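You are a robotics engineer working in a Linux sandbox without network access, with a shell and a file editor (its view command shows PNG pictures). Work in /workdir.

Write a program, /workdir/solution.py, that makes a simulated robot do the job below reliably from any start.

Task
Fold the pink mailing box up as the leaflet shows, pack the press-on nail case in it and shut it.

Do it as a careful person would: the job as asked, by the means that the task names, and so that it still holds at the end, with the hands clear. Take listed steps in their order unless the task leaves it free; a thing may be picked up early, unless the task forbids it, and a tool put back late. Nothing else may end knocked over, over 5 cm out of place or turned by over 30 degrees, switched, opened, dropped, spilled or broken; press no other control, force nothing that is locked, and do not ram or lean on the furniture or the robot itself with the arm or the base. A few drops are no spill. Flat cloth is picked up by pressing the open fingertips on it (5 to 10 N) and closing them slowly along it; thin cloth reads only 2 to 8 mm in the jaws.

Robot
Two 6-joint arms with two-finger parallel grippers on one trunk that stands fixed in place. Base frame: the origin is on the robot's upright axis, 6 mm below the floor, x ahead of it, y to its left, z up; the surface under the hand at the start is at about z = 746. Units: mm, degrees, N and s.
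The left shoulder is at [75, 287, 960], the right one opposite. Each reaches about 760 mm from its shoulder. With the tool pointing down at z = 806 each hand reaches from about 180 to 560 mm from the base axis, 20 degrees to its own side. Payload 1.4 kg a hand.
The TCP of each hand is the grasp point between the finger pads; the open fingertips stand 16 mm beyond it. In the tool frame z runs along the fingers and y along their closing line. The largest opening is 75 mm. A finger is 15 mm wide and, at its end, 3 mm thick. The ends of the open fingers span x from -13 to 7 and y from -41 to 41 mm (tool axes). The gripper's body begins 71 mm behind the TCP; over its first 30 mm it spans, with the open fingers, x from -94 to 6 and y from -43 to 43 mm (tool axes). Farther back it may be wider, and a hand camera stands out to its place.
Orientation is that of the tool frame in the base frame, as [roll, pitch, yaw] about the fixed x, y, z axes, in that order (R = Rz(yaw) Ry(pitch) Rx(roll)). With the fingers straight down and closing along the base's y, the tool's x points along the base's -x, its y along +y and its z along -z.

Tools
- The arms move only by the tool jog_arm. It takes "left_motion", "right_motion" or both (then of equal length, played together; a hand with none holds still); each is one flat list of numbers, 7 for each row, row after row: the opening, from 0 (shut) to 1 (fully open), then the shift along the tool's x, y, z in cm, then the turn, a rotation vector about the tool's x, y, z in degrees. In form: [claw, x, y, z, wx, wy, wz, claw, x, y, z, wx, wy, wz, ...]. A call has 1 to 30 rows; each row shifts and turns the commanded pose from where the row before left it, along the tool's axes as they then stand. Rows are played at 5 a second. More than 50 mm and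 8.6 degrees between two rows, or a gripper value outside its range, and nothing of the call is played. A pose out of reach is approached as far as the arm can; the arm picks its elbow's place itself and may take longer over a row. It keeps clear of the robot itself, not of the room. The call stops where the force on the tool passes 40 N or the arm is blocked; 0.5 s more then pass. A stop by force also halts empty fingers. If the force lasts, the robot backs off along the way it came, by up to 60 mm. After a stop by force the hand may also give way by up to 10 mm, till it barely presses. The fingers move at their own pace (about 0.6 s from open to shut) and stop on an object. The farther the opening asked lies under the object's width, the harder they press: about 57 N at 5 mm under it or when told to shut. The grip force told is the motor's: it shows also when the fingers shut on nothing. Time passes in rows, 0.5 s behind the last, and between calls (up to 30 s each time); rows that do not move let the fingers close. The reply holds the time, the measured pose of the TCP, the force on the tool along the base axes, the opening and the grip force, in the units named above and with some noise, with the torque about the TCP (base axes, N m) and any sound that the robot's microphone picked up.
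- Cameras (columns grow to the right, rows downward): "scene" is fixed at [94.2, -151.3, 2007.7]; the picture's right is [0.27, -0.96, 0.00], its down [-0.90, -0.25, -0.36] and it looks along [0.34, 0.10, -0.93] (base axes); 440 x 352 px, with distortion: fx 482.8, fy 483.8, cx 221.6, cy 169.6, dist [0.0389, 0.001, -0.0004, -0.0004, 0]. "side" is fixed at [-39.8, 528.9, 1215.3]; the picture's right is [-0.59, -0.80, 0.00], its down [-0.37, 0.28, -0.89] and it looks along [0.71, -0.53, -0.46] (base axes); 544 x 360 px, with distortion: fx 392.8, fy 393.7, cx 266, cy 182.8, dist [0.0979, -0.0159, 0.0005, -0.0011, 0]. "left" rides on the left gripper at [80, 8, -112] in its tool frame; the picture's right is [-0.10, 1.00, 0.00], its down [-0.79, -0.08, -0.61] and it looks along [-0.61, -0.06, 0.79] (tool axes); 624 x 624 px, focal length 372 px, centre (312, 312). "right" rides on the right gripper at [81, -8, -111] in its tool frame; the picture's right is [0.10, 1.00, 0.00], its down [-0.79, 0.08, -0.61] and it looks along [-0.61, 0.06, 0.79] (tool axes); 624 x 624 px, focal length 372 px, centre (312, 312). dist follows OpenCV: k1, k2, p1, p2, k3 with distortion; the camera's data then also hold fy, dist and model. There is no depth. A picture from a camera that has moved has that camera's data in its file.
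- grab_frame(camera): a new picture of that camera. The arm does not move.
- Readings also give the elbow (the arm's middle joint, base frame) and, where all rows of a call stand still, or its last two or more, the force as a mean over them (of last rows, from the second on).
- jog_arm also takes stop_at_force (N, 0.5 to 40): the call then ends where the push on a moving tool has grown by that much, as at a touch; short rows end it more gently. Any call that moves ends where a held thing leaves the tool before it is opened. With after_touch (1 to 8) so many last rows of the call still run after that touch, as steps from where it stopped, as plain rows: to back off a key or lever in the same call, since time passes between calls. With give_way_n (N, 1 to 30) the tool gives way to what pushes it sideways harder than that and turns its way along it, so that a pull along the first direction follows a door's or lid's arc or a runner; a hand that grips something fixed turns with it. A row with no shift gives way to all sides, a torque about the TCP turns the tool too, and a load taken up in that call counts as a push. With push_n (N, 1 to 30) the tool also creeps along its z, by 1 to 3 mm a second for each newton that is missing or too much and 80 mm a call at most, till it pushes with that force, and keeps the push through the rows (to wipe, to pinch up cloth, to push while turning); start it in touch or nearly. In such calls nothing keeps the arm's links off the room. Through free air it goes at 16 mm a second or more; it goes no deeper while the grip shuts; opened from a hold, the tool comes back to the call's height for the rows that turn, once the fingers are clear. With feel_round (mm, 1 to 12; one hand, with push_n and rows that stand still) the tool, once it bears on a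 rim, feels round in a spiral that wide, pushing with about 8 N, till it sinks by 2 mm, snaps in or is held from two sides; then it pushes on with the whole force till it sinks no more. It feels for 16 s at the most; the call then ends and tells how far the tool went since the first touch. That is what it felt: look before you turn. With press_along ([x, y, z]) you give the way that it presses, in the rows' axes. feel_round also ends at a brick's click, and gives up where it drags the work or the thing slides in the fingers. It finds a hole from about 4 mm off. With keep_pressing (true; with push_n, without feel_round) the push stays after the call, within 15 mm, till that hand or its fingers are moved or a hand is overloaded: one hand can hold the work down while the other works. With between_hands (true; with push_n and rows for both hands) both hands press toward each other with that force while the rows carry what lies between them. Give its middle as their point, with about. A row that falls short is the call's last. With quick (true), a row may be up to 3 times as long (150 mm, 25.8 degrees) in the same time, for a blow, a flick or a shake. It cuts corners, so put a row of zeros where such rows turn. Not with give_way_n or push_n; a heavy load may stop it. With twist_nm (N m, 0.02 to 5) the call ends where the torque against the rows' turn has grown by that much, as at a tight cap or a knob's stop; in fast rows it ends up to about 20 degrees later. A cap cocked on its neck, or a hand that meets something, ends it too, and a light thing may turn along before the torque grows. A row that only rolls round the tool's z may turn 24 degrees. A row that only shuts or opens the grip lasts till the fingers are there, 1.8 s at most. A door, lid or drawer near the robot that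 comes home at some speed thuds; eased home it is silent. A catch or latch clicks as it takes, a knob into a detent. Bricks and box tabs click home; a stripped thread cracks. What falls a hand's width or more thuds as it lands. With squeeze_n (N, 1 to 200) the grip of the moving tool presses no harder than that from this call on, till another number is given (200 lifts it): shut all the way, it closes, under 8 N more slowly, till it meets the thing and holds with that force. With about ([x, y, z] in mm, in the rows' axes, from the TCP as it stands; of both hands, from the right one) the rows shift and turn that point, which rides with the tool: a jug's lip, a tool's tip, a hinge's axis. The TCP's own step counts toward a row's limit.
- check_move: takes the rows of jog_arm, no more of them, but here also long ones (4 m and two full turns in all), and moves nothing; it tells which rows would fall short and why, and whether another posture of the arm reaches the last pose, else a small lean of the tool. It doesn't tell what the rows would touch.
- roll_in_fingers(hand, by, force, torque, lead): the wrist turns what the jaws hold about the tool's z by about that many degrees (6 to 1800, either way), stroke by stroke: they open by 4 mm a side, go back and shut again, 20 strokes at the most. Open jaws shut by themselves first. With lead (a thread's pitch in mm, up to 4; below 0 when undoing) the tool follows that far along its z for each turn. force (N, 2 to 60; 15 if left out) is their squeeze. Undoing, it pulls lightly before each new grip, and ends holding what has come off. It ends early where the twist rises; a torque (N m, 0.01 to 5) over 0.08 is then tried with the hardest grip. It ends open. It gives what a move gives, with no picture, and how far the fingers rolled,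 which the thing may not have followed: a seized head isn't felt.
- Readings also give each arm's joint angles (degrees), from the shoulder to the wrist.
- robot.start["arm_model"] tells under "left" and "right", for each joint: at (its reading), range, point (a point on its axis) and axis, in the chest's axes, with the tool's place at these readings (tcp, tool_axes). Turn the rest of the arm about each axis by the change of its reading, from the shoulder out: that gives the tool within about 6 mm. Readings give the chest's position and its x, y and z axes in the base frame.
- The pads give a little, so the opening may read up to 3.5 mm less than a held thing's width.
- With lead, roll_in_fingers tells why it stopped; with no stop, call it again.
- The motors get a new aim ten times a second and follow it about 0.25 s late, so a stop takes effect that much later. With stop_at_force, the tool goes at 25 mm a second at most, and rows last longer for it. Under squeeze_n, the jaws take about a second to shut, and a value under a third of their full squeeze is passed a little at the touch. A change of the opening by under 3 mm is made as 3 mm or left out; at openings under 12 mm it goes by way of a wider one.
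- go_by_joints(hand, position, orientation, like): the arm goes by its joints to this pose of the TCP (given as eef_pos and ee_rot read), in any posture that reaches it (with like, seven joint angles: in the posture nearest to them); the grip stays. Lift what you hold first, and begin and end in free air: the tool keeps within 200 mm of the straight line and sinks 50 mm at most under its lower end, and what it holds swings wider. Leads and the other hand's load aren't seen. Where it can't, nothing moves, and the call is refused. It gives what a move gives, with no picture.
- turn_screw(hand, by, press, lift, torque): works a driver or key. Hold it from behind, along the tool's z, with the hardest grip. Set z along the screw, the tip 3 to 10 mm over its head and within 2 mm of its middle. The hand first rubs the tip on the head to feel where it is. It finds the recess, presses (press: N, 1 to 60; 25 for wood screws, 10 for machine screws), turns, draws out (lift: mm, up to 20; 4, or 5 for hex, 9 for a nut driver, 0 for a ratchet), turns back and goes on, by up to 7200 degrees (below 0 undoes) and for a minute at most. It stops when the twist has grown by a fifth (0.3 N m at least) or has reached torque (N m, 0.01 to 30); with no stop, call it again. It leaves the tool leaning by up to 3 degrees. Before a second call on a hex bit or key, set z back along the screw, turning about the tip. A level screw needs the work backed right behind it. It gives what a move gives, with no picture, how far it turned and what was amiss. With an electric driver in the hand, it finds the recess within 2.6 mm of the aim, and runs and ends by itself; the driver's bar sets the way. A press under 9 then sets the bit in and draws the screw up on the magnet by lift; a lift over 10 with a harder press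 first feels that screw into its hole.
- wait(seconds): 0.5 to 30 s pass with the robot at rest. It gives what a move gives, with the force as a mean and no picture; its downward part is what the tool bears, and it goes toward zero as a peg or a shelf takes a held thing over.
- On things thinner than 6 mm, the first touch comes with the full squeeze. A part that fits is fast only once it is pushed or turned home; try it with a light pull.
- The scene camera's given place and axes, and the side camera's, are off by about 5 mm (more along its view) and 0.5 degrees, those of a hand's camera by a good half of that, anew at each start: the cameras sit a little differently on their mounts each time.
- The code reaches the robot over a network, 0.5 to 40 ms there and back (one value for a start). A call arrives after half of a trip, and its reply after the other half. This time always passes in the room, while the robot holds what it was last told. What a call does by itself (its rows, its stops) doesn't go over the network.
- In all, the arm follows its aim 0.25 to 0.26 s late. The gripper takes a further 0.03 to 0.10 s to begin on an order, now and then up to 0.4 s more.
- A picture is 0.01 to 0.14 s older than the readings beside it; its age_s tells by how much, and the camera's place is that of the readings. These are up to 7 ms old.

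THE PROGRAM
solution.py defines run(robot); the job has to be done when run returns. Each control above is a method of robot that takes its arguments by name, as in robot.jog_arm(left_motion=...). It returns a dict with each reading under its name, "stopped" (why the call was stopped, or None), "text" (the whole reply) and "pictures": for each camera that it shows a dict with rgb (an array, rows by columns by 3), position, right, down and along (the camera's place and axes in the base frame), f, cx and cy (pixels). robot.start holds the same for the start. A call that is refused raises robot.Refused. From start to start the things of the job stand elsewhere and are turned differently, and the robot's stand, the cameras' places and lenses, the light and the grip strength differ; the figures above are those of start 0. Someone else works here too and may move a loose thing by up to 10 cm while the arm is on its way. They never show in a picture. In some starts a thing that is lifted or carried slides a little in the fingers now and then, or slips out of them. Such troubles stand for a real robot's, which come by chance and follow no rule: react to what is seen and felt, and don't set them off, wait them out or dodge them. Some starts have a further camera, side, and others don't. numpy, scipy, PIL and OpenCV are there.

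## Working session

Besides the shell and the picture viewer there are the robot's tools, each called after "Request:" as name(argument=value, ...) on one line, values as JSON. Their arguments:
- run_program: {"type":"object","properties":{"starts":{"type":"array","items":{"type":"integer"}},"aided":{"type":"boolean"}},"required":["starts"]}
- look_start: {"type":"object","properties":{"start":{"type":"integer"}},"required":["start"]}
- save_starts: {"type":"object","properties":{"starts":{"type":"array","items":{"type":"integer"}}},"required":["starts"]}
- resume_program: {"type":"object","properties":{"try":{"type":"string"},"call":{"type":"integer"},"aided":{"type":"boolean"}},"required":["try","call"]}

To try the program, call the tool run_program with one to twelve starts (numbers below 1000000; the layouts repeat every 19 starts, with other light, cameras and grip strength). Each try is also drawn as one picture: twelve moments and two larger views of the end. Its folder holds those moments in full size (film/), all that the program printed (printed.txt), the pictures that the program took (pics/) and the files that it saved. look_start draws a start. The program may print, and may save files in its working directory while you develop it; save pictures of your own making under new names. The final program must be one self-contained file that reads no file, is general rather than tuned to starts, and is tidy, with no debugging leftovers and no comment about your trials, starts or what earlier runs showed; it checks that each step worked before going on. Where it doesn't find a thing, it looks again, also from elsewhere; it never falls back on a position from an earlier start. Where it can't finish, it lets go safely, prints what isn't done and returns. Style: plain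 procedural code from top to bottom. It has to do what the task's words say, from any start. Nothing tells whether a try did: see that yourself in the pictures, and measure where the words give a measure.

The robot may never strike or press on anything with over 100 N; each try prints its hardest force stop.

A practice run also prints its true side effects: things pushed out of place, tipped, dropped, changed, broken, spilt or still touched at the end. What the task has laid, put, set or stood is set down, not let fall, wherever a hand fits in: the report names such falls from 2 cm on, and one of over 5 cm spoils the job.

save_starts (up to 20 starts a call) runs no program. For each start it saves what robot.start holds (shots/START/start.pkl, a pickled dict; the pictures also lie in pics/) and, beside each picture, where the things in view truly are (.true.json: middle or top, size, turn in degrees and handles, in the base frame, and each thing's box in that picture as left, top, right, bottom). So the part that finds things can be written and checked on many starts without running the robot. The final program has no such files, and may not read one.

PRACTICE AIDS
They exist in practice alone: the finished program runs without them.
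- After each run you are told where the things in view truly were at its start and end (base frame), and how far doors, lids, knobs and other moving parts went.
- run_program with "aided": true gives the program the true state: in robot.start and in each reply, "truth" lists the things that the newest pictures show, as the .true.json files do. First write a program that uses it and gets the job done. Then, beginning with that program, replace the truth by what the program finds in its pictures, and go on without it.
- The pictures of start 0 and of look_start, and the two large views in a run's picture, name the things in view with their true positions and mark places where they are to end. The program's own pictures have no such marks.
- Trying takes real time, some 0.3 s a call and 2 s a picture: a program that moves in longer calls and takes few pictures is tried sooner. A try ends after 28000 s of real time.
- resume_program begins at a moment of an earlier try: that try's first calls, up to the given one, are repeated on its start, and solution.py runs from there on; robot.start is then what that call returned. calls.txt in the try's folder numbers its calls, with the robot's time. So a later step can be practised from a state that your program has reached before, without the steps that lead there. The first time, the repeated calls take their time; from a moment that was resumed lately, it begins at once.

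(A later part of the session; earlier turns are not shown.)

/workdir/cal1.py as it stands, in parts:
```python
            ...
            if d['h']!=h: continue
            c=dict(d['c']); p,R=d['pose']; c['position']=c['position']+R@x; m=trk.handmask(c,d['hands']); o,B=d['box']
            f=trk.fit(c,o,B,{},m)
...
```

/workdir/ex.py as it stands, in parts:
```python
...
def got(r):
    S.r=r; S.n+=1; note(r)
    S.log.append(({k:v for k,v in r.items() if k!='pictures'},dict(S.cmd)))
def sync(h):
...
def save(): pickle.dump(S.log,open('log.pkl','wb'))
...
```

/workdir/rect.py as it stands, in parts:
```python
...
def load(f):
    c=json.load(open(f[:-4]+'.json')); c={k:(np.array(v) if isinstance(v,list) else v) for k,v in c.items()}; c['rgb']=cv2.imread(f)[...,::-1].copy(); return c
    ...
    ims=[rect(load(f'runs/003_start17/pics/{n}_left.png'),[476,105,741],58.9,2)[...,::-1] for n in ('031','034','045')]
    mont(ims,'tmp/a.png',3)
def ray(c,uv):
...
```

```bash
mkdir -p /workdir/src; cd /workdir/src; cat > a_base.py <<'E'
"""Fold the pink mailing box, pack the press-on nail case in it and shut the lid.

Units are mm, degrees and N.  The box frame has its origin under the middle of the
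box's base, x toward the right side, y toward the lid and z up.
"""
from types import SimpleNamespace

import cv2
import numpy as np
from scipy.spatial.transform import Rotation

S = SimpleNamespace()  # all that is known about the robot and the work
LEFT, RIGHT = HANDS = ('left', 'right')
OTHER = {LEFT: RIGHT, RIGHT: LEFT}


# ---------------------------------------------------------------- geometry

def vec(*values):
    return np.array(values, float)


def sin(a):
    return np.sin(np.radians(a))


def cos(a):
    return np.cos(np.radians(a))


def atan2(y, x):
    return np.degrees(np.arctan2(y, x))


def wrap(a, period=360):
    return (a + period / 2) % period - period / 2


def norm(v):
    return np.linalg.norm(v, axis=-1)


def rx(a):
    return np.array([[1, 0, 0], [0, cos(a), -sin(a)], [0, sin(a), cos(a)]])


def ry(a):
    return np.array([[cos(a), 0, sin(a)], [0, 1, 0], [-sin(a), 0, cos(a)]])


def rz(a):
    return np.array([[cos(a), -sin(a), 0], [sin(a), cos(a), 0], [0, 0, 1]])


def rotation(turn):
    return Rotation.from_rotvec(np.radians(turn)).as_matrix()


def turn_of(R):
    return np.degrees(Rotation.from_matrix(R).as_rotvec())


def block(xs, ys, zs):
    return np.array([(x, y, z) for x in xs for y in ys for z in zs], float)


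UP = vec(0, 0, 1)
ZERO = vec(0, 0, 0)
TIP = vec(0, 0, 16)  # between the fingertips, in the tool frame
DOWN = np.diag([-1., 1, -1])


def lean(out, a, fan=0, flip=1):
    """Tool closing along heading out, its body leant by a against out and by fan across it."""
    return rz(out) @ ry(-a) @ rx(fan) @ rz(90 * flip) @ DOWN


def stick(yaw, tilt=21):
    """Tool tilted toward its camera; at 21 degrees the tapered fingers stand upright."""
    return rz(yaw) @ ry(tilt) @ rz(180) @ DOWN


# ---------------------------------------------------------------- the arms

SIDE = {LEFT: 1, RIGHT: -1}
LOW = vec(-148, -88, 2, -88, 2, -118)
HIGH = vec(173, 118, 175, 88, 178, 118)
PARKED = vec(0, 0, 95, 80, 90, 0)
STIFFNESS = vec(80, 80, 80, 10, 10, 10)  # N m a radian
STICTION = vec(.27, .85, .7, .55, .38, .42)  # degrees by which a joint trails its aim
FLANGE = np.array([[0, 0, 1], [0, 1, 0], [-1, 0, 0.]])
WRIST = vec(-44, 0, -166.3)
HAND_CORNERS = np.array([TIP, [90, 8, -125], [-90, 0, -80], [-45, 60, -90], [-45, -60, -90], WRIST])
TRUNK_X = 180  # no part of a hand may come nearer to the trunk


def chain(hand, q):
    """TCP, tool axes, and a point and an axis for each joint."""
    s = SIDE[hand]
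    A = rz(-s * q[0])
    p1 = vec(60, 300 * s, 960)
    p2 = p1 + A @ [20, 0, 0]
    p3 = p2 + A @ ry(q[1]) @ [0, 0, 264]
    p4 = p3 + A @ ry(q[1] + q[2] - 90) @ [245, 0, 60]
    B = A @ ry(q[1] + q[2] + q[3] - 90)
    p5 = p4 + B @ [74, 0, 0]
    R = B @ rz(s * (q[4] - 90)) @ rx(-s * q[5]) @ FLANGE
    axes = [[0, 0, -s], A[:, 1], A[:, 1], A[:, 1], s * B[:, 2], -s * R[:, 2]]
    return p5 - R @ WRIST, R, np.array([p1, p2, p3, p4, p5, p5]), np.array(axes)


def solve(hand, p, R):
    """Joint readings that truly bring the TCP to (p, R), and the margin (below 0: out of reach)."""
    s = SIDE[hand]
    error = S.x[ARM[hand]]
    W = p + R @ (WRIST - error[TOOL]) - error[MOUNT] - [60, 300 * s, 960]
    swing = atan2(W[..., 1], W[..., 0])
    M = R @ FLANGE.T
    c, n = cos(swing)[..., None], sin(swing)[..., None]
    M0, M1 = c * M[..., 0, :] + n * M[..., 1, :], c * M[..., 1, :] - n * M[..., 0, :]
    pitch = atan2(-M[..., 2, 0], M0[..., 0])
    yaw = np.degrees(np.arcsin(np.clip(M1[..., 0], -1, 1)))
    roll = atan2(-M1[..., 2], M1[..., 1])
    r, z = np.hypot(W[..., 0], W[..., 1]) - 20 - 74 * cos(pitch), W[..., 2] + 74 * sin(pitch)
    span, upper, fore = np.hypot(r, z), 264, 252.24
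    elbow = np.degrees(np.arccos(np.clip((span ** 2 - upper ** 2 - fore ** 2) / (2 * upper * fore), -1, 1)))
    lift = atan2(r, z) - atan2(fore * sin(elbow), upper + fore * cos(elbow))
    q = np.stack([-s * swing, lift, elbow + 13.76, pitch - lift - elbow + 76.24, s * yaw + 90, -s * roll], -1)
    q = q - error[OFFSET] - sag(q) @ error[SAG]
    trunk = p[..., 0] + (R[..., 0, :] @ HAND_CORNERS.T).min(-1) - TRUNK_X
    return q, np.minimum(np.minimum(q - LOW, HIGH - q).min(-1), np.minimum((upper + fore - span) / 2, trunk / 3))


def sag(q):
    """How far the hand's weight bends each of the three pitching joints, up to a factor each."""
    wrist = 130 * sin(q[..., 1] + q[..., 2] + q[..., 3])
    elbow = wrist + 252 * sin(q[..., 1] + q[..., 2] - 13.76)
    levers = np.stack([(elbow + 264 * sin(q[..., 1])) / 300, elbow / 300, wrist / 100], -1)
    return np.eye(6, 3, -1) * levers[..., None, :]


def true_pose(hand, q):
    error = S.x[ARM[hand]]
    p, R = chain(hand, q + error[OFFSET] + sag(q) @ error[SAG])[:2]
    return p + R @ error[TOOL] + error[MOUNT], R


def read_pose(hand):
    R = Rotation.from_euler('xyz', S.reply[hand + '_ee_rot'], degrees=True).as_matrix()
    return vec(*S.reply[hand + '_eef_pos']), R


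def joints(hand):
    return np.delete(vec(*S.reply[hand + '_joint angles']), 2)


def width(hand):
    return S.reply[hand + '_gripper_width']


# ---------------------------------------------------------------- the estimate
# One Kalman filter (S.x, S.cov) holds the errors of both arms and the pose of the box.

OFFSET, MOUNT, TOOL, CAMERA, SAG = slice(0, 6), slice(6, 9), slice(9, 12), slice(12, 15), slice(15, 18)
ARM = {LEFT: slice(0, 18), RIGHT: slice(18, 36)}
BOX = slice(36, 40)  # x, y, z, yaw
ARM_MEAN = np.r_[np.zeros(15), .5, .3, .8]
ARM_SPREAD = np.r_[1, 1, 1, 2.2, 2.5, 2.5, [4.5] * 3, [2] * 3, [.35] * 3, [.3] * 3]


def box():
    return S.x[BOX][:3].copy(), rz(S.x[BOX][3])


def loosen(mm, deg):
    """The box may have slid by about this much."""
    S.cov[BOX, BOX] += np.diag(vec(mm, mm, 0, deg) ** 2)


def apparent_motion(hand):
    """How the box seems to shift and turn in a hand's camera: per entry of S.x, and by chance."""
    q = joints(hand)
    p, R, points, axes = chain(hand, q)
    o = box()[0]

    def about(axes, points):
        return np.r_[np.radians(np.cross(axes, o - points)).T, axes.T]

    by_joints, by_camera, by_shift = about(axes, points), about(R.T, p + R @ TIP), np.eye(6, 3)
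    G = np.zeros((6, len(S.x)))
    G[:, ARM[hand]] = -np.c_[by_joints, by_shift, by_shift @ R, by_camera, by_joints @ sag(q)]
    G[:, BOX] = np.eye(6)[:, [0, 1, 2, 5]]
    chance = np.c_[.8 * by_shift, .25 * by_camera]
    return G, chance @ chance.T
E
cat > b_see.py <<'E'


# ---------------------------------------------------------------- the card

def mirrored(outline):
    return [(-x, y) for x, y in outline[::-1]]


def whole(half):
    return half + mirrored(half)


CARD = 3.0  # thickness
# name: parent, a point on the crease, the crease's axis, outline in the flat blank
PANELS = {
    'base': (None, None, None, whole([(86.5, -69), (86.5, 69)])),
    'front': ('base', (0, -69), (-1, 0), whole([(87.5, -112), (87.5, -69)])),
    'top': ('front', (0, -112), (-1, 0), whole([(84, -119), (84, -112)])),
    'inner': ('top', (0, -119), (-1, 0),
              whole([(29, -160), (31, -163), (64, -163), (66, -160), (81, -160), (83, -119)])),
    'back': ('base', (0, 69), (1, 0), whole([(86.5, 69), (86.5, 112)])),
    'lid': ('back', (0, 112), (1, 0), whole([(82.5, 112), (82.5, 240)])),
    'flap': ('lid', (0, 240), (1, 0), whole([(76.5, 240), (65.5, 275)])),
}
for sign, end, shape in ((1, 'R', list), (-1, 'L', mirrored)):
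    PANELS['side' + end] = ('base', (sign * 86.5, 0), (0, -sign),
                            shape([(86.5, -65.7), (129.2, -65.7), (129.2, 65.7), (86.5, 65.7)]))
    PANELS['fear' + end] = ('side' + end, (0, -65.7), (-1, 0),
                            shape([(89.5, -65.7), (89.5, -121.5), (117, -121.5), (127, -101), (127, -65.7)]))
    PANELS['bear' + end] = ('side' + end, (0, 65.7), (1, 0),
                            shape([(89.5, 65.7), (127, 65.7), (127, 96), (116, 116), (89.5, 116)]))
    PANELS['wing' + end] = ('lid', (sign * 82, 0), (0, -sign),
                            shape([(82.5, 119), (90, 121), (97, 127), (105, 137), (116, 155.5), (116, 219.5),
                                   (82.5, 233)]))
NAMES = list(PANELS)
SLOT = [(29, -65), (29, -60.3), (66, -60.3), (66, -65)]


def cut_edges():
    """Panel and end points of every edge that is not a crease."""
    edges = []
    for name, outline in [(n, PANELS[n][3]) for n in NAMES] + [('base', SLOT), ('base', mirrored(SLOT))]:
        creases = [(p, axis) for n, (parent, p, axis, _) in PANELS.items() if parent and name in (n, parent)]
        for ends in np.array(list(zip(outline, outline[1:] + outline[:1])), float):
            if not any(np.abs((ends - p) @ axis[::-1]).max() < 1 for p, axis in creases):
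                edges.append((NAMES.index(name), *ends))
    return edges


def edge_samples():
    """Rows of panel, x, y and outward normal, every 3 mm along the cut edges."""
    rows = []
    for k, a, b in EDGES:
        count = max(1, int(norm(b - a) / 3))
        along = (b - a) / norm(b - a)
        rows += [(k, *(a + (b - a) * (i + .5) / count), along[1], -along[0]) for i in range(count)]
    return np.array(rows)


EDGES = cut_edges()
SAMPLES = edge_samples()


def frames(angles, o=ZERO, B=np.eye(3)):
    """Rotations and shifts that take each panel from the flat blank to where it stands."""
    Rs, ts = [B], [o]
    for name in NAMES[1:]:
        parent, p, axis, _ = PANELS[name]
        k, p = NAMES.index(parent), vec(*p, CARD / 2)
        Q = rx(axis[0] * angles[name]) if axis[0] else ry(axis[1] * angles[name])
        ts.append(ts[k] + Rs[k] @ (p - Q @ p))
        Rs.append(Rs[k] @ Q)
    return np.array(Rs), np.array(ts)


def place(F, k, points):
    return (F[0][k] @ points[..., None])[..., 0] + F[1][k]


def on_panel(name, point, **angles):
    """Where a point of the flat blank now is in the box frame, or would be at these angles."""
    return place(frames({**S.angle, **angles}), NAMES.index(name), vec(*point))


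# ---------------------------------------------------------------- cameras

def project(cam, P):
    d = P - cam['position']
    z = np.maximum(d @ cam['along'], 1)
    x, y = d @ cam['right'] / z, d @ cam['down'] / z
    stretch = distortion(cam, x * x + y * y)
    return np.stack([x * stretch * cam['f'] + cam['cx'], y * stretch * cam.get('fy', cam['f']) + cam['cy']], -1)


def distortion(cam, r2):
    return 1 + cam['dist'][0] * r2 + cam['dist'][1] * r2 * r2 if 'dist' in cam else 1


def sample(image, uv):
    uv = (uv - .5).astype(np.float32)
    return cv2.remap(image, uv[..., 0], uv[..., 1], cv2.INTER_LINEAR, borderMode=cv2.BORDER_REPLICATE)


def log_colours(cam):
    return np.log(cv2.GaussianBlur(cam['rgb'].astype(np.float32), (0, 0), .7) + 12)


def pinkness(cam):
    """High on the card, about zero on wood and greys, and blind to shade."""
    return log_colours(cam) @ np.float32([1, -2.3, 1.3])


def camera_shift(cam, p, R, opening):
    """How far a hand's camera sits from its given place, from the outline of the fingertips."""
    light = log_colours(cam).mean(-1)
    slopes, offsets = [], []
    for s in (1, -1):
        corners = ((6, 5.2, 0), (6, 2.5, 16), (6, 0, 16), (-6, 0, 16), (-24, 0, -3.6))
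        corners = p + np.array([(x, s * (opening / 2 + .7 + t), z) for x, t, z in corners]) @ R.T
        U = project(cam, corners)
        uv, across = [], []
        for a, b, count in zip(U, U[1:], (10, 6, 12, 10)):
            uv += [a + (b - a) * (i + .5) / count for i in range(count)]
            across += [(b - a)[::-1] * [1, -1] / norm(b - a)] * count
        uv, across = np.array(uv), np.array(across) * np.sign(-across[12][1])
        best = np.zeros(2)
        for span, step, gap, contrast in ((28, 1, 2, .6), (1.5, .125, 1, 2)):
            steps = np.arange(-span, span + .01, step)
            tries = best + np.stack(np.meshgrid(steps, steps), -1).reshape(-1, 1, 2)
            edge = sample(light, uv + tries + gap * across) - sample(light, uv + tries - gap * across)
            score = np.tanh(edge / contrast).mean(1)
            if gap > 1 and score.max() < .6:
                return None
            best = tries[score.argmax(), 0]
        slopes += list((project(cam, corners[1] - R.T) - project(cam, corners[1])).T)
        offsets += list(best)
    shift = np.linalg.lstsq(np.array(slopes), np.array(offsets), rcond=None)[0]
    return shift if np.abs(np.array(slopes) @ shift - offsets).max() < 1.5 else None


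def picture(name):
    """A new picture; a hand's camera is put where it truly is."""
    shot = S.robot.grab_frame(camera=name)['pictures'][name]
    cam = {key: np.array(value) if isinstance(value, (list, tuple)) else value for key, value in shot.items()}
    if name in HANDS:
        p, R = read_pose(name)
        shifts = S.shifts[name]
        if width(name) > 40 and len(shifts) < 5:
            shift = camera_shift(cam, p, R, width(name))
            if shift is not None:
                shifts.append(shift)
        local = R.T @ (cam['position'] - p) + (np.median(shifts, 0) if shifts else 0)
        p, Q = true_pose(name, joints(name))
        mount = Q @ rotation(S.x[ARM[name]][CAMERA])
        cam['position'] = p + Q @ TIP + mount @ (local - TIP)
        for key in ('right', 'down', 'along'):
            cam[key] = mount @ R.T @ cam[key]
    return cam


def hand_hulls(hand):
    """Convex pieces of a hand, in the base frame."""
    rings = (((-6, 6), 2.5, 16), ((-28, 6), 7, -8), ((-65, 6), 23, -46), ((-94, 7), 24, -52), ((-94, 7), 24, -71))
    hulls = [block((-94, 8), (-45, 45), (-66, -95)), block((-80, -8), (-36, 36), (-95, -200))]
    for s in (1, -1):
        finger = [block(xs, s * (width(hand) / 2 + vec(0, thick)), [z]) for xs, thick, z in rings]
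        hulls += [np.r_[a, b] for a, b in zip(finger, finger[1:])]
    p, R = true_pose(hand, joints(hand))
    return [p + hull @ R.T for hull in hulls]


def covered(cam, hulls, grow):
    mask = np.zeros(cam['rgb'].shape[:2], np.uint8)
    for hull in hulls:
        hull = hull[(hull - cam['position']) @ cam['along'] > 5]
        if len(hull) > 2:
            cv2.fillConvexPoly(mask, cv2.convexHull(project(cam, hull).clip(-3000, 3000).astype(np.int32)), 1)
    return cv2.dilate(mask, np.ones((2 * grow + 1,) * 2, np.uint8)).astype(np.float32)


def render(cam, F):
    """Where the camera should see pink: the panels' faces, but not their cut edges or the slots."""
    eye, (rows, cols) = cam['position'], cam['rgb'].shape[:2]
    faces = [(0, np.c_[slot, [CARD + .2] * 4], 0) for slot in (SLOT, mirrored(SLOT))]
    for k, name in enumerate(NAMES):
        outline = PANELS[name][3]
        near = CARD * (F[0][k][:, 2] @ (eye - F[1][k]) > CARD / 2)
        faces.append((k, np.c_[outline, [near] * len(outline)], 1))
    for k, a, b in EDGES:
        if ((F[0][k].T @ (eye - F[1][k]))[:2] - a) @ [b[1] - a[1], a[0] - b[0]] > 0:
            faces.append((k, np.c_[[a, b, b, a], [0, 0, CARD, CARD]], 0))
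    pink, nearness = np.zeros((rows, cols), np.float32), np.zeros((rows, cols), np.float32)
    for k, corners, colour in faces:
        P = place(F, k, corners)
        normal = np.cross(P[1] - P[0], P[2] - P[0])
        plane = np.array([cam['right'], cam['down'], cam['along']]) @ normal / (normal @ (P[0] - eye) + 1e-9)
        depth, kept = (P - eye) @ cam['along'] - 20, []
        for i in range(len(P)):
            if depth[i - 1] * depth[i] < 0:
                kept.append(P[i] + (P[i - 1] - P[i]) * depth[i] / (depth[i] - depth[i - 1]))
            if depth[i] > 0:
                kept.append(P[i])
        if len(kept) < 3:
            continue
        inside = np.zeros((rows, cols), np.uint8)
        cv2.fillPoly(inside, [np.rint((project(cam, np.array(kept)) - .5) * 8).astype(np.int32)], 1, shift=3)
        x, y, w, h = cv2.boundingRect(inside)
        v, u = np.ogrid[y:y + h, x:x + w]
        here = plane[0] * (u - cam['cx']) / cam['f'] + plane[1] * (v - cam['cy']) / cam['f'] + plane[2]
        here = here.clip(1 / (depth.max() + 20), 1 / (max(depth.min(), 0) + 20))
        shows = (inside[y:y + h, x:x + w] > 0) & (here > nearness[y:y + h, x:x + w])
        pink[y:y + h, x:x + w][shows] = colour
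        nearness[y:y + h, x:x + w][shows] = here[shows]
    return pink


def expected_edges(cam, F, hidden):
    """Points where pink should end in the picture: panel, place on it, pixel, and the way out of the pink."""
    k, out = SAMPLES[:, 0].astype(int), np.c_[SAMPLES[:, 3:5], np.zeros(len(SAMPLES))]
    eye = ((cam['position'] - F[1])[:, None] @ F[0])[k, 0]
    near = np.c_[SAMPLES[:, 1:3], CARD * (eye[:, 2] > CARD / 2)]
    far = near * [1, 1, -1] + CARD * UP
    cut_shows = ((eye - near) * out).sum(1) > 0
    out = out + (far - near) * cut_shows[:, None]
    k, points, out = np.r_[k, k[cut_shows]], np.r_[near, far[cut_shows]], np.r_[out, -out[cut_shows]]
    uv = project(cam, place(F, k, points))
    across = (project(cam, place(F, k, points + np.cross(UP, out))) - uv)[:, ::-1] * [1, -1]
    across *= (np.sign((across * (project(cam, place(F, k, points + out)) - uv)).sum(1)) / (norm(across) + 1e-9))[:, None]
    both = uv[:, None] + vec(-3, 2)[:, None] * across[:, None]
    pink = sample(render(cam, F), both)
    keep = ((pink[:, 0] > .7) & (pink[:, 1] < .3) & (sample(hidden, both).max(1) == 0)
            & (uv > 5).all(1) & (uv < vec(*hidden.shape[::-1]) - 5).all(1))
    return k[keep], points[keep], uv[keep], across[keep]


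def fit_outline(cam, hidden, angles, free, prior):
    """Shift, turn and change of the free creases that best lay the card's outline on the picture."""
    pink, (o, B), weight = pinkness(cam), box(), np.linalg.inv(prior)
    random = np.random.default_rng(0)

    def pose(x):
        moved = {name: angles[name] + change for name, change in zip(free, x[6:])}
        return frames({**angles, **moved}, o + x[:3], rotation(x[3:6]) @ B)

    x = np.zeros(len(prior))
    for reach in (70, 25, 8, 4, 3):  # pixels searched on either side of each point
        k, points, uv, across = expected_edges(cam, pose(x), hidden)
        if len(k) < 12:
            return None
        steps = np.arange(-reach - 1, reach + 2.)
        lines = uv[:, None] + np.arange(-reach - 3, reach + 4.)[:, None] * across[:, None]
        p = sample(pink, lines)
        drop = (p[:, :-4] + p[:, 1:-3] - p[:, 3:-1] - p[:, 4:]) / 2 * (sample(hidden, lines)[:, 2:-2] == 0)
        J = np.array([((project(cam, place(pose(x + .01 * e), k, points)) - uv) * across).sum(1) / .01
                      for e in np.eye(len(x))]).T
        each = np.arange(len(k))
        if reach > 10:  # a random search that narrows down
            strength = np.clip((drop - .04) / .12, 0, 1).astype(np.float32)
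            tries = random.multivariate_normal(0 * x, prior * (reach / 70) ** 2, 3000)
            for blur in (6, 4, 3, 2, 1.5):
                field = cv2.dilate(strength, np.ones((1, 2 * int(blur / 2) + 1), np.uint8))
                field = cv2.GaussianBlur(field, (0, 1), blur / 2, sigmaY=.01)
                field[:, [0, -1]] = 0
                score = field[each, (np.rint(tries @ J.T).astype(int) + reach + 1).clip(0, 2 * reach + 2)].sum(1)
                best = tries[np.argsort(1.5 * ((x + tries) @ weight * (x + tries)).sum(1) - score)[:40]]
                spread = np.linalg.inv(J.T @ J * len(x) / len(J) / blur ** 2 + 4 * weight)
                tries = np.r_[best, np.repeat(best, 35, 0) + random.multivariate_normal(0 * x, spread, 1400)]
            x = x + best[0]
            continue
        i = (np.minimum(drop, .3) * (1 - .5 * (steps / reach) ** 2) + .05 * drop)[:, 1:-1].argmax(1) + 1
        before, peak, after = drop[each, i - 1], drop[each, i], drop[each, i + 1]
        found = steps[i] + np.clip(.5 * (before - after) / np.minimum(before - 2 * peak + after, -1e-6), -.5, .5)
        trust, change = np.clip((peak - .04) / .1, 0, 1), 0 * x
        for scale in reach / vec(2, 3, 4, 5):
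            w = .2 * trust / (1 + ((J @ change - found) / max(scale, .8)) ** 2) ** 2 / max(1, reach / 4) ** 2
            cov = np.linalg.inv(J.T @ (J * w[:, None]) + weight)
            change = cov @ (J.T @ (w * found) - weight @ x)
        x = x + change
    good = (np.abs(J @ change - found) < 2) & (trust > .3)
    return SimpleNamespace(x=x, cov=cov, share=good.mean(), count=good.sum(), k=k, good=good, points=points, e=J @ change - found,
                           score=good.sum() - .5 * (~good).sum() - x[:6] @ weight[:6, :6] @ x[:6],
                           angles={name: angles[name] + change for name, change in zip(free, x[6:])})


def look(hand, guesses=({},)):
    """Update the estimate from a hand's camera.  Each guess names creases that may have moved."""
    cam = picture(hand)
    hidden = covered(cam, hand_hulls(LEFT) + hand_hulls(RIGHT) + S.cargo, 5)
    G, chance = apparent_motion(hand)
    seen = G @ S.cov @ G.T + chance
    free = [name for name in NAMES[1:] if name in guesses[0] or abs(S.angle[name]) > 5]
    prior = np.diag([0.] * 6 + [8 ** 2 if name in guesses[0] else 2.5 ** 2 for name in free])
    prior[:6, :6] = seen
    fits = [fit_outline(cam, hidden, {**S.angle, **guess}, free, prior) for guess in guesses]
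    fit = S.fit = max(filter(None, fits), key=lambda f: f.score, default=None)
    S.cam, S.hidden = cam, hidden
    if fit is None or fit.share < .5 or fit.count < 30:
        return False
    gain = S.cov @ G.T @ np.linalg.inv(seen)
    S.x = S.x + gain @ fit.x[:6]
    S.cov = S.cov - gain @ (seen - fit.cov[:6, :6]) @ gain.T
    S.cov[ARM[hand], ARM[hand]] += np.diag((.02 * ARM_SPREAD) ** 2)
    S.angle.update(fit.angles)
    return True
E
cd ..; cat > build.sh <<'E'
cat /workdir/src/[a-z]_*.py > /workdir/main.py
E
sh build.sh
cat > t5.py <<'E'
import main as M,pickle,time,sys,numpy as np,cv2
from main import *
np.set_printoptions(precision=1,suppress=True,linewidth=200)
class Fake:
    def grab_frame(s,camera): return {'pictures':{camera:s.d['c']}}
stat=[]
for run in ('028_start9','028_start16'):
    D=pickle.load(open('runs/%s/cal.pkl'%run,'rb')); S.robot=Fake(); o,B=D[0]['box']; yaw=atan2(B[1,0],B[0,0])
    S.x=np.r_[ARM_MEAN,ARM_MEAN,o+[8,-8,6],yaw+1]; S.cov=np.diag(np.r_[ARM_SPREAD,ARM_SPREAD,12,12,8,1.5]**2); S.angle={n:0. for n in NAMES[1:]}; S.shifts={h:[] for h in HANDS}; S.cargo=[]
    for i,d in enumerate(D):
        S.robot.d=d; S.reply={}
        import ak
        for h,(p,R,w) in zip(HANDS,d['hands']):
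            q=d['q'] if h==d['h'] else ak.ik(h,p,R)[0]
            S.reply.update({h+'_eef_pos':p,h+'_ee_rot':Rotation.from_matrix(R).as_euler('xyz',degrees=True),h+'_gripper_width':w,h+'_joint angles':np.insert(q,2,0)})
        h=d['h']; tip=lambda:box()[1].T@(true_pose(h,joints(h))[0]-box()[0]); t0=tip(); t=time.time(); ok=look(h); f=S.fit
        if i%24<9 or not ok: print(i,h[0],ok,'%.2f %d'%(f.share,f.count),'tip change',tip()-t0,'rot',f.x[3:6],'t %.2f'%(time.time()-t))
        if ok and i%24>3: stat.append(np.c_[f.k,f.points,f.good,f.e*norm(place(frames(S.angle,*box()),f.k,f.points)-S.cam['position'])/372])
    print(S.x[:18],S.x[18:36],S.x[36:]-np.r_[o,yaw],sep='\n')
np.save('tmp/stat.npy',np.vstack(stat))
E
python t5.py
```

```text
0 l True 0.80 119 tip change [ -5.6 -14.8   1.5] rot [-1.4  2.2 -2.9] t 0.12
1 l True 0.73 147 tip change [ 7.   7.  -0.6] rot [-0.5  0.8 -0.4] t 0.09
2 l True 0.90 226 tip change [ 2.3 -0.8  2.5] rot [0.2 0.4 0.1] t 0.12
3 l True 0.82 283 tip change [ 2.2 -1.1  2.4] rot [-0.2 -0.3 -0.4] t 0.13
4 l True 0.71 170 tip change [-0.6  0.6  0.3] rot [-0.  -0.2 -0.2] t 0.09
5 l True 0.85 239 tip change [-2.4  2.9  0.7] rot [-0.5 -0.4 -0. ] t 0.10
6 l True 0.92 225 tip change [0.8 0.5 2.7] rot [ 0.   0.1 -0.2] t 0.09
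7 l True 0.84 208 tip change [ 0.8  0.8 -0.1] rot [-0.6  0.2  0.1] t 0.08
8 l True 0.92 177 tip change [-0.4  0.7  0.9] rot [-0.9  0.3  0.1] t 0.08
24 r True 0.59 201 tip change [ 9.9 -3.   1.4] rot [-0.1  2.  -2.5] t 0.13
25 r True 0.91 236 tip change [0.9 2.1 1.9] rot [ 0.1  0.2 -0.6] t 0.13
26 r True 0.86 393 tip change [ 1.4  2.1 -0.2] rot [ 0.  -0.  -0.1] t 0.17
27 r True 0.83 225 tip change [-0.1 -0.6  1. ] rot [-0.2  0.1 -0.1] t 0.13
28 r True 0.75 159 tip change [0.2 0.1 0.1] rot [ 0.2 -0.  -0.1] t 0.11
29 r True 0.79 259 tip change [-0.  0. -0.] rot [ 0.   0.2 -0.1] t 0.14
30 r True 0.73 141 tip change [0.2 0.1 0.2] rot [-0.1  0.1  0. ] t 0.09
31 r True 0.84 276 tip change [-0.2 -0.2  0.1] rot [0.1 0.1 0.4] t 0.11
32 r True 0.78 262 tip change [-0.1  0.8 -0.1] rot [ 0.2 -0.  -0.1] t 0.11
[ 0.4 -0.6  0.8 -2.5  1.5  3.5 -0.7 -1.7  3.  -1.5 -1.   4.1 -0.3  0.  -0.   0.5  0.   0.8]
[ 0.2 -0.8  0.3 -1.7  1.8 -2.1  1.1  1.1  0.3 -2.   0.3  1.7 -0.   0.1 -0.   0.5  0.5  0.6]
[ 4.6 -3.1 -2.9 -0.1]
0 l True 0.89 140 tip change [  8.1 -15.3  12. ] rot [-0.8  3.  -1.7] t 0.11
1 l True 0.52 69 tip change [-5.8  1.6 -2.4] rot [-0.6  0.4  0.5] t 0.09
2 l True 0.71 187 tip change [ 1.4 -1.9  0.3] rot [ 0.2 -0.2 -0.1] t 0.12
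3 l True 0.91 130 tip change [1.8 0.2 1.8] rot [-0.  0. -0.] t 0.10
4 l True 0.72 122 tip change [ 0.7 -0.1  0.5] rot [-0.4 -0.1  0.2] t 0.10
5 l True 0.85 206 tip change [-1.1 -0.   0.2] rot [-0.5 -0.3 -0.2] t 0.11
6 l True 0.70 126 tip change [1.  0.1 0.3] rot [-0.3  0.1 -0.1] t 0.08
7 l True 0.85 222 tip change [-0.1  0.4 -0.4] rot [-0.4 -0.1  0.1] t 0.10
8 l True 0.77 116 tip change [ 0.  -0.  -0.1] rot [-0.   0.   0.1] t 0.08
24 r True 0.82 201 tip change [  9.  -10.7   2.9] rot [ 1.   1.6 -0.3] t 0.11
25 r True 0.65 104 tip change [ 2.3 -1.1  0.4] rot [ 1.9 -0.3  0.2] t 0.10
26 r True 0.78 253 tip change [0.5 0.6 1.4] rot [-0.1  0.1  0.3] t 0.13
27 r True 0.86 378 tip change [1.  2.6 1.9] rot [ 0.2  0.1 -0.1] t 0.16
28 r True 0.99 190 tip change [1.3 0.5 0.4] rot [ 0.2  0.2 -0.1] t 0.11
29 r True 0.65 160 tip change [-0.3 -0.9  0.1] rot [ 0.1  0.1 -0. ] t 0.12
30 r True 0.85 306 tip change [ 1.5 -0.4  0.6] rot [-0.3 -0.2 -0.5] t 0.12
31 r True 0.80 203 tip change [-0.5  1.  -0.1] rot [ 0.  -0.3 -0.1] t 0.10
32 r True 0.88 272 tip change [ 0.  -0.9 -0.3] rot [0.5 0.2 0.3] t 0.10
[ 1.4 -0.9  0.2 -0.6  3.6  1.5 -3.3 -2.7 -0.5 -1.8 -0.1  1.4  0.   0.1 -0.   0.4  0.   0.5]
[-0.1 -1.4  0.5  1.3  2.3  0.7  4.8  1.9  2.5 -1.8  0.7  2.7  0.2 -0.4 -0.   0.8  0.5  0.8]
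[-2.8 -3.1  0.4 -0.5]
```

```bash
cd /workdir; cat > t6.py <<'E'
from main import *
T=np.load('tmp/stat.npy')
for k,a,b in EDGES:
    u=(b-a)/norm(b-a); P=T[T[:,0]==k]; d=(P[:,1:3]-a)@[u[1],-u[0]]; t=(P[:,1:3]-a)@u/norm(b-a); m=(abs(d)<.01)&(t>0)&(t<1); P=P[m]; t=t[m]
    if len(P)>30: print(NAMES[k],a,b,len(P),'good %.2f'%P[:,4].mean(),'out',[round(-np.median(P[(t>=i/3)&(t<(i+1)/3),5]),1) if ((t>=i/3)&(t<(i+1)/3)).any() else None for i in range(3)])
E
python t6.py | sed 's/np.float64//g'; python - <<'E'
import pickle,cv2,numpy as np
exec(open('t5.py').read().split("    print(S.x[:18]")[0].replace("if i%24<9 or not ok: print","if 0: print").replace("stat=[]","stat=[];acc=[]").replace("('028_start9','028_start16')","('028_start16',)")+'''
        if i%24>3:
            X,Y=np.meshgrid(np.arange(0,140,.25),np.arange(285,-175,-.25)); o1,B1=box()
            for sx in (1,-1):
                P=np.stack([sx*X,Y,0*X+3],-1)@B1.T+o1; uv=project(S.cam,P); dist=norm(P-S.cam['position'])
                w=(uv>2).all(-1)*(uv<622).all(-1)*(sample(S.hidden,uv)==0)*((S.cam['position'][2]-o1[2])/dist**2*100)**10
                acc=[a+b for a,b in zip(acc or [0,0],(sample(S.cam['rgb'],uv)*w[...,None],w[...,None]))]
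''')
im=(acc[0]/(acc[1]+1e-30)).astype(np.uint8)[...,::-1].copy()
for k,x,y,_,_ in SAMPLES:
    if x>0: cv2.circle(im,(int(x*4),int((285-y)*4)),1,(0,255,0),-1)
cv2.imwrite('tmp/a.png',np.rot90(im))
E
```

```text
front [  87.5 -112. ] [ 87.5 -69. ] 264 good 0.17 out [(-0.1), (0.2), (-0.2)]
front [-87.5 -69. ] [ -87.5 -112. ] 501 good 0.27 out [(-0.1), (0.4), (0.1)]
top [  84. -119.] [  84. -112.] 86 good 0.91 out [(-0.6), None, (-0.4)]
top [ -84. -112.] [ -84. -119.] 63 good 0.92 out [(-0.2), None, (-0.3)]
inner [  29. -160.] [  31. -163.] 42 good 0.93 out [None, (-0.5), None]
inner [  31. -163.] [  64. -163.] 397 good 1.00 out [(-0.2), (-0.2), (-0.2)]
inner [  64. -163.] [  66. -160.] 31 good 1.00 out [None, (-0.4), None]
inner [  66. -160.] [  81. -160.] 153 good 0.99 out [(-0.1), (0.0), (-0.2)]
inner [  81. -160.] [  83. -119.] 504 good 0.98 out [(-0.1), (0.2), (0.3)]
inner [ -83. -119.] [ -81. -160.] 389 good 0.99 out [(0.6), (0.2), (-0.2)]
inner [ -81. -160.] [ -66. -160.] 144 good 1.00 out [(0.1), (0.2), (0.1)]
inner [ -64. -163.] [ -31. -163.] 370 good 1.00 out [(-0.0), (0.1), (0.1)]
inner [ -31. -163.] [ -29. -160.] 37 good 0.97 out [None, (-0.2), None]
inner [ -29. -160.] [  29. -160.] 750 good 1.00 out [(0.0), (-0.0), (0.1)]
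back [86.5 69. ] [ 86.5 112. ] 560 good 0.68 out [(-0.3), (-0.4), (-0.1)]
back [-86.5 112. ] [-86.5  69. ] 623 good 0.83 out [(-0.2), (-0.2), (-0.2)]
flap [ 76.5 240. ] [ 65.5 275. ] 301 good 1.00 out [(-0.0), (-0.1), (-0.2)]
flap [ 65.5 275. ] [-65.5 275. ] 825 good 0.97 out [(-0.1), (-0.1), (-0.1)]
flap [-65.5 275. ] [-76.5 240. ] 233 good 0.90 out [(-0.4), (0.1), (0.4)]
sideR [129.2 -65.7] [129.2  65.7] 1971 good 1.00 out [(-0.1), (-0.1), (-0.1)]
fearR [ 89.5 -65.7] [  89.5 -121.5] 539 good 0.31 out [(0.7), (1.6), (0.9)]
fearR [  89.5 -121.5] [ 117.  -121.5] 359 good 0.97 out [(0.2), (0.1), (-0.0)]
fearR [ 117.  -121.5] [ 127. -101.] 286 good 1.00 out [(0.1), (0.2), (0.2)]
fearR [ 127. -101.] [127.  -65.7] 483 good 1.00 out [(-0.0), (0.0), (0.0)]
bearR [127.   65.7] [127.  96.] 390 good 0.99 out [(0.1), (0.1), (0.1)]
bearR [127.  96.] [116. 116.] 275 good 0.95 out [(0.4), (0.7), (0.9)]
bearR [116. 116.] [ 89.5 116. ] 318 good 0.77 out [(0.2), (0.1), (0.3)]
bearR [ 89.5 116. ] [89.5 65.7] 856 good 0.51 out [(0.4), (0.3), (0.5)]
wingR [ 82.5 119. ] [ 90. 121.] 87 good 0.57 out [(1.0), None, (0.9)]
wingR [ 90. 121.] [ 97. 127.] 124 good 0.83 out [(0.7), (0.9), (1.0)]
wingR [ 97. 127.] [105. 137.] 158 good 0.87 out [(0.9), (1.0), (0.9)]
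wingR [105. 137.] [116.  155.5] 245 good 0.97 out [(0.8), (0.6), (0.1)]
wingR [116.  155.5] [116.  219.5] 626 good 1.00 out [(0.4), (0.3), (0.1)]
wingR [116.  219.5] [ 82.5 233. ] 339 good 0.92 out [(0.2), (0.2), (0.1)]
sideL [-129.2   65.7] [-129.2  -65.7] 1475 good 0.99 out [(-0.1), (-0.0), (-0.1)]
fearL [-127.   -65.7] [-127. -101.] 335 good 0.98 out [(0.2), (0.2), (0.2)]
fearL [-127. -101.] [-117.  -121.5] 204 good 1.00 out [(0.6), (0.6), (0.3)]
fearL [-117.  -121.5] [ -89.5 -121.5] 264 good 0.95 out [(0.6), (0.4), (0.6)]
fearL [ -89.5 -121.5] [-89.5 -65.7] 560 good 0.35 out [(0.9), (0.3), (0.6)]
bearL [-89.5 116. ] [-116.  116.] 286 good 0.76 out [(0.3), (0.2), (0.1)]
bearL [-116.  116.] [-127.   96.] 200 good 0.81 out [(1.1), (0.9), (0.4)]
bearL [-127.   96.] [-127.    65.7] 294 good 0.97 out [(0.3), (0.3), (0.3)]
bearL [-89.5  65.7] [-89.5 116. ] 735 good 0.64 out [(0.6), (0.6), (0.7)]
wingL [-82.5 233. ] [-116.   219.5] 258 good 0.86 out [(0.3), (0.4), (0.6)]
wingL [-116.   219.5] [-116.   155.5] 360 good 0.81 out [(0.5), (0.7), (0.7)]
wingL [-116.   155.5] [-105.  137.] 172 good 0.64 out [(0.1), (0.9), (1.2)]
wingL [-105.  137.] [-97. 127.] 127 good 0.41 out [(1.4), (1.6), (1.6)]
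wingL [-97. 127.] [-90. 121.] 111 good 0.43 out [(1.5), (1.6), (1.1)]
wingL [-90. 121.] [-82.5 119. ] 80 good 0.42 out [(1.6), None, (1.3)]
base [ 29. -65.] [ 29.  -60.3] 53 good 0.47 out [None, (0.9), None]
base [ 29.  -60.3] [ 66.  -60.3] 674 good 0.78 out [(0.1), (0.0), (0.2)]
base [ 66.  -60.3] [ 66. -65.] 64 good 0.25 out [None, (1.6), None]
base [ 66. -65.] [ 29. -65.] 825 good 0.60 out [(1.0), (0.7), (0.8)]
base [-66. -65.] [-66.  -60.3] 44 good 0.45 out [None, (1.2), None]
base [-66.  -60.3] [-29.  -60.3] 595 good 0.72 out [(0.3), (0.3), (0.3)]
base [-29.  -60.3] [-29. -65.] 54 good 0.69 out [None, (0.7), None]
base [-29. -65.] [-66. -65.] 669 good 0.67 out [(0.6), (0.6), (0.5)]
```

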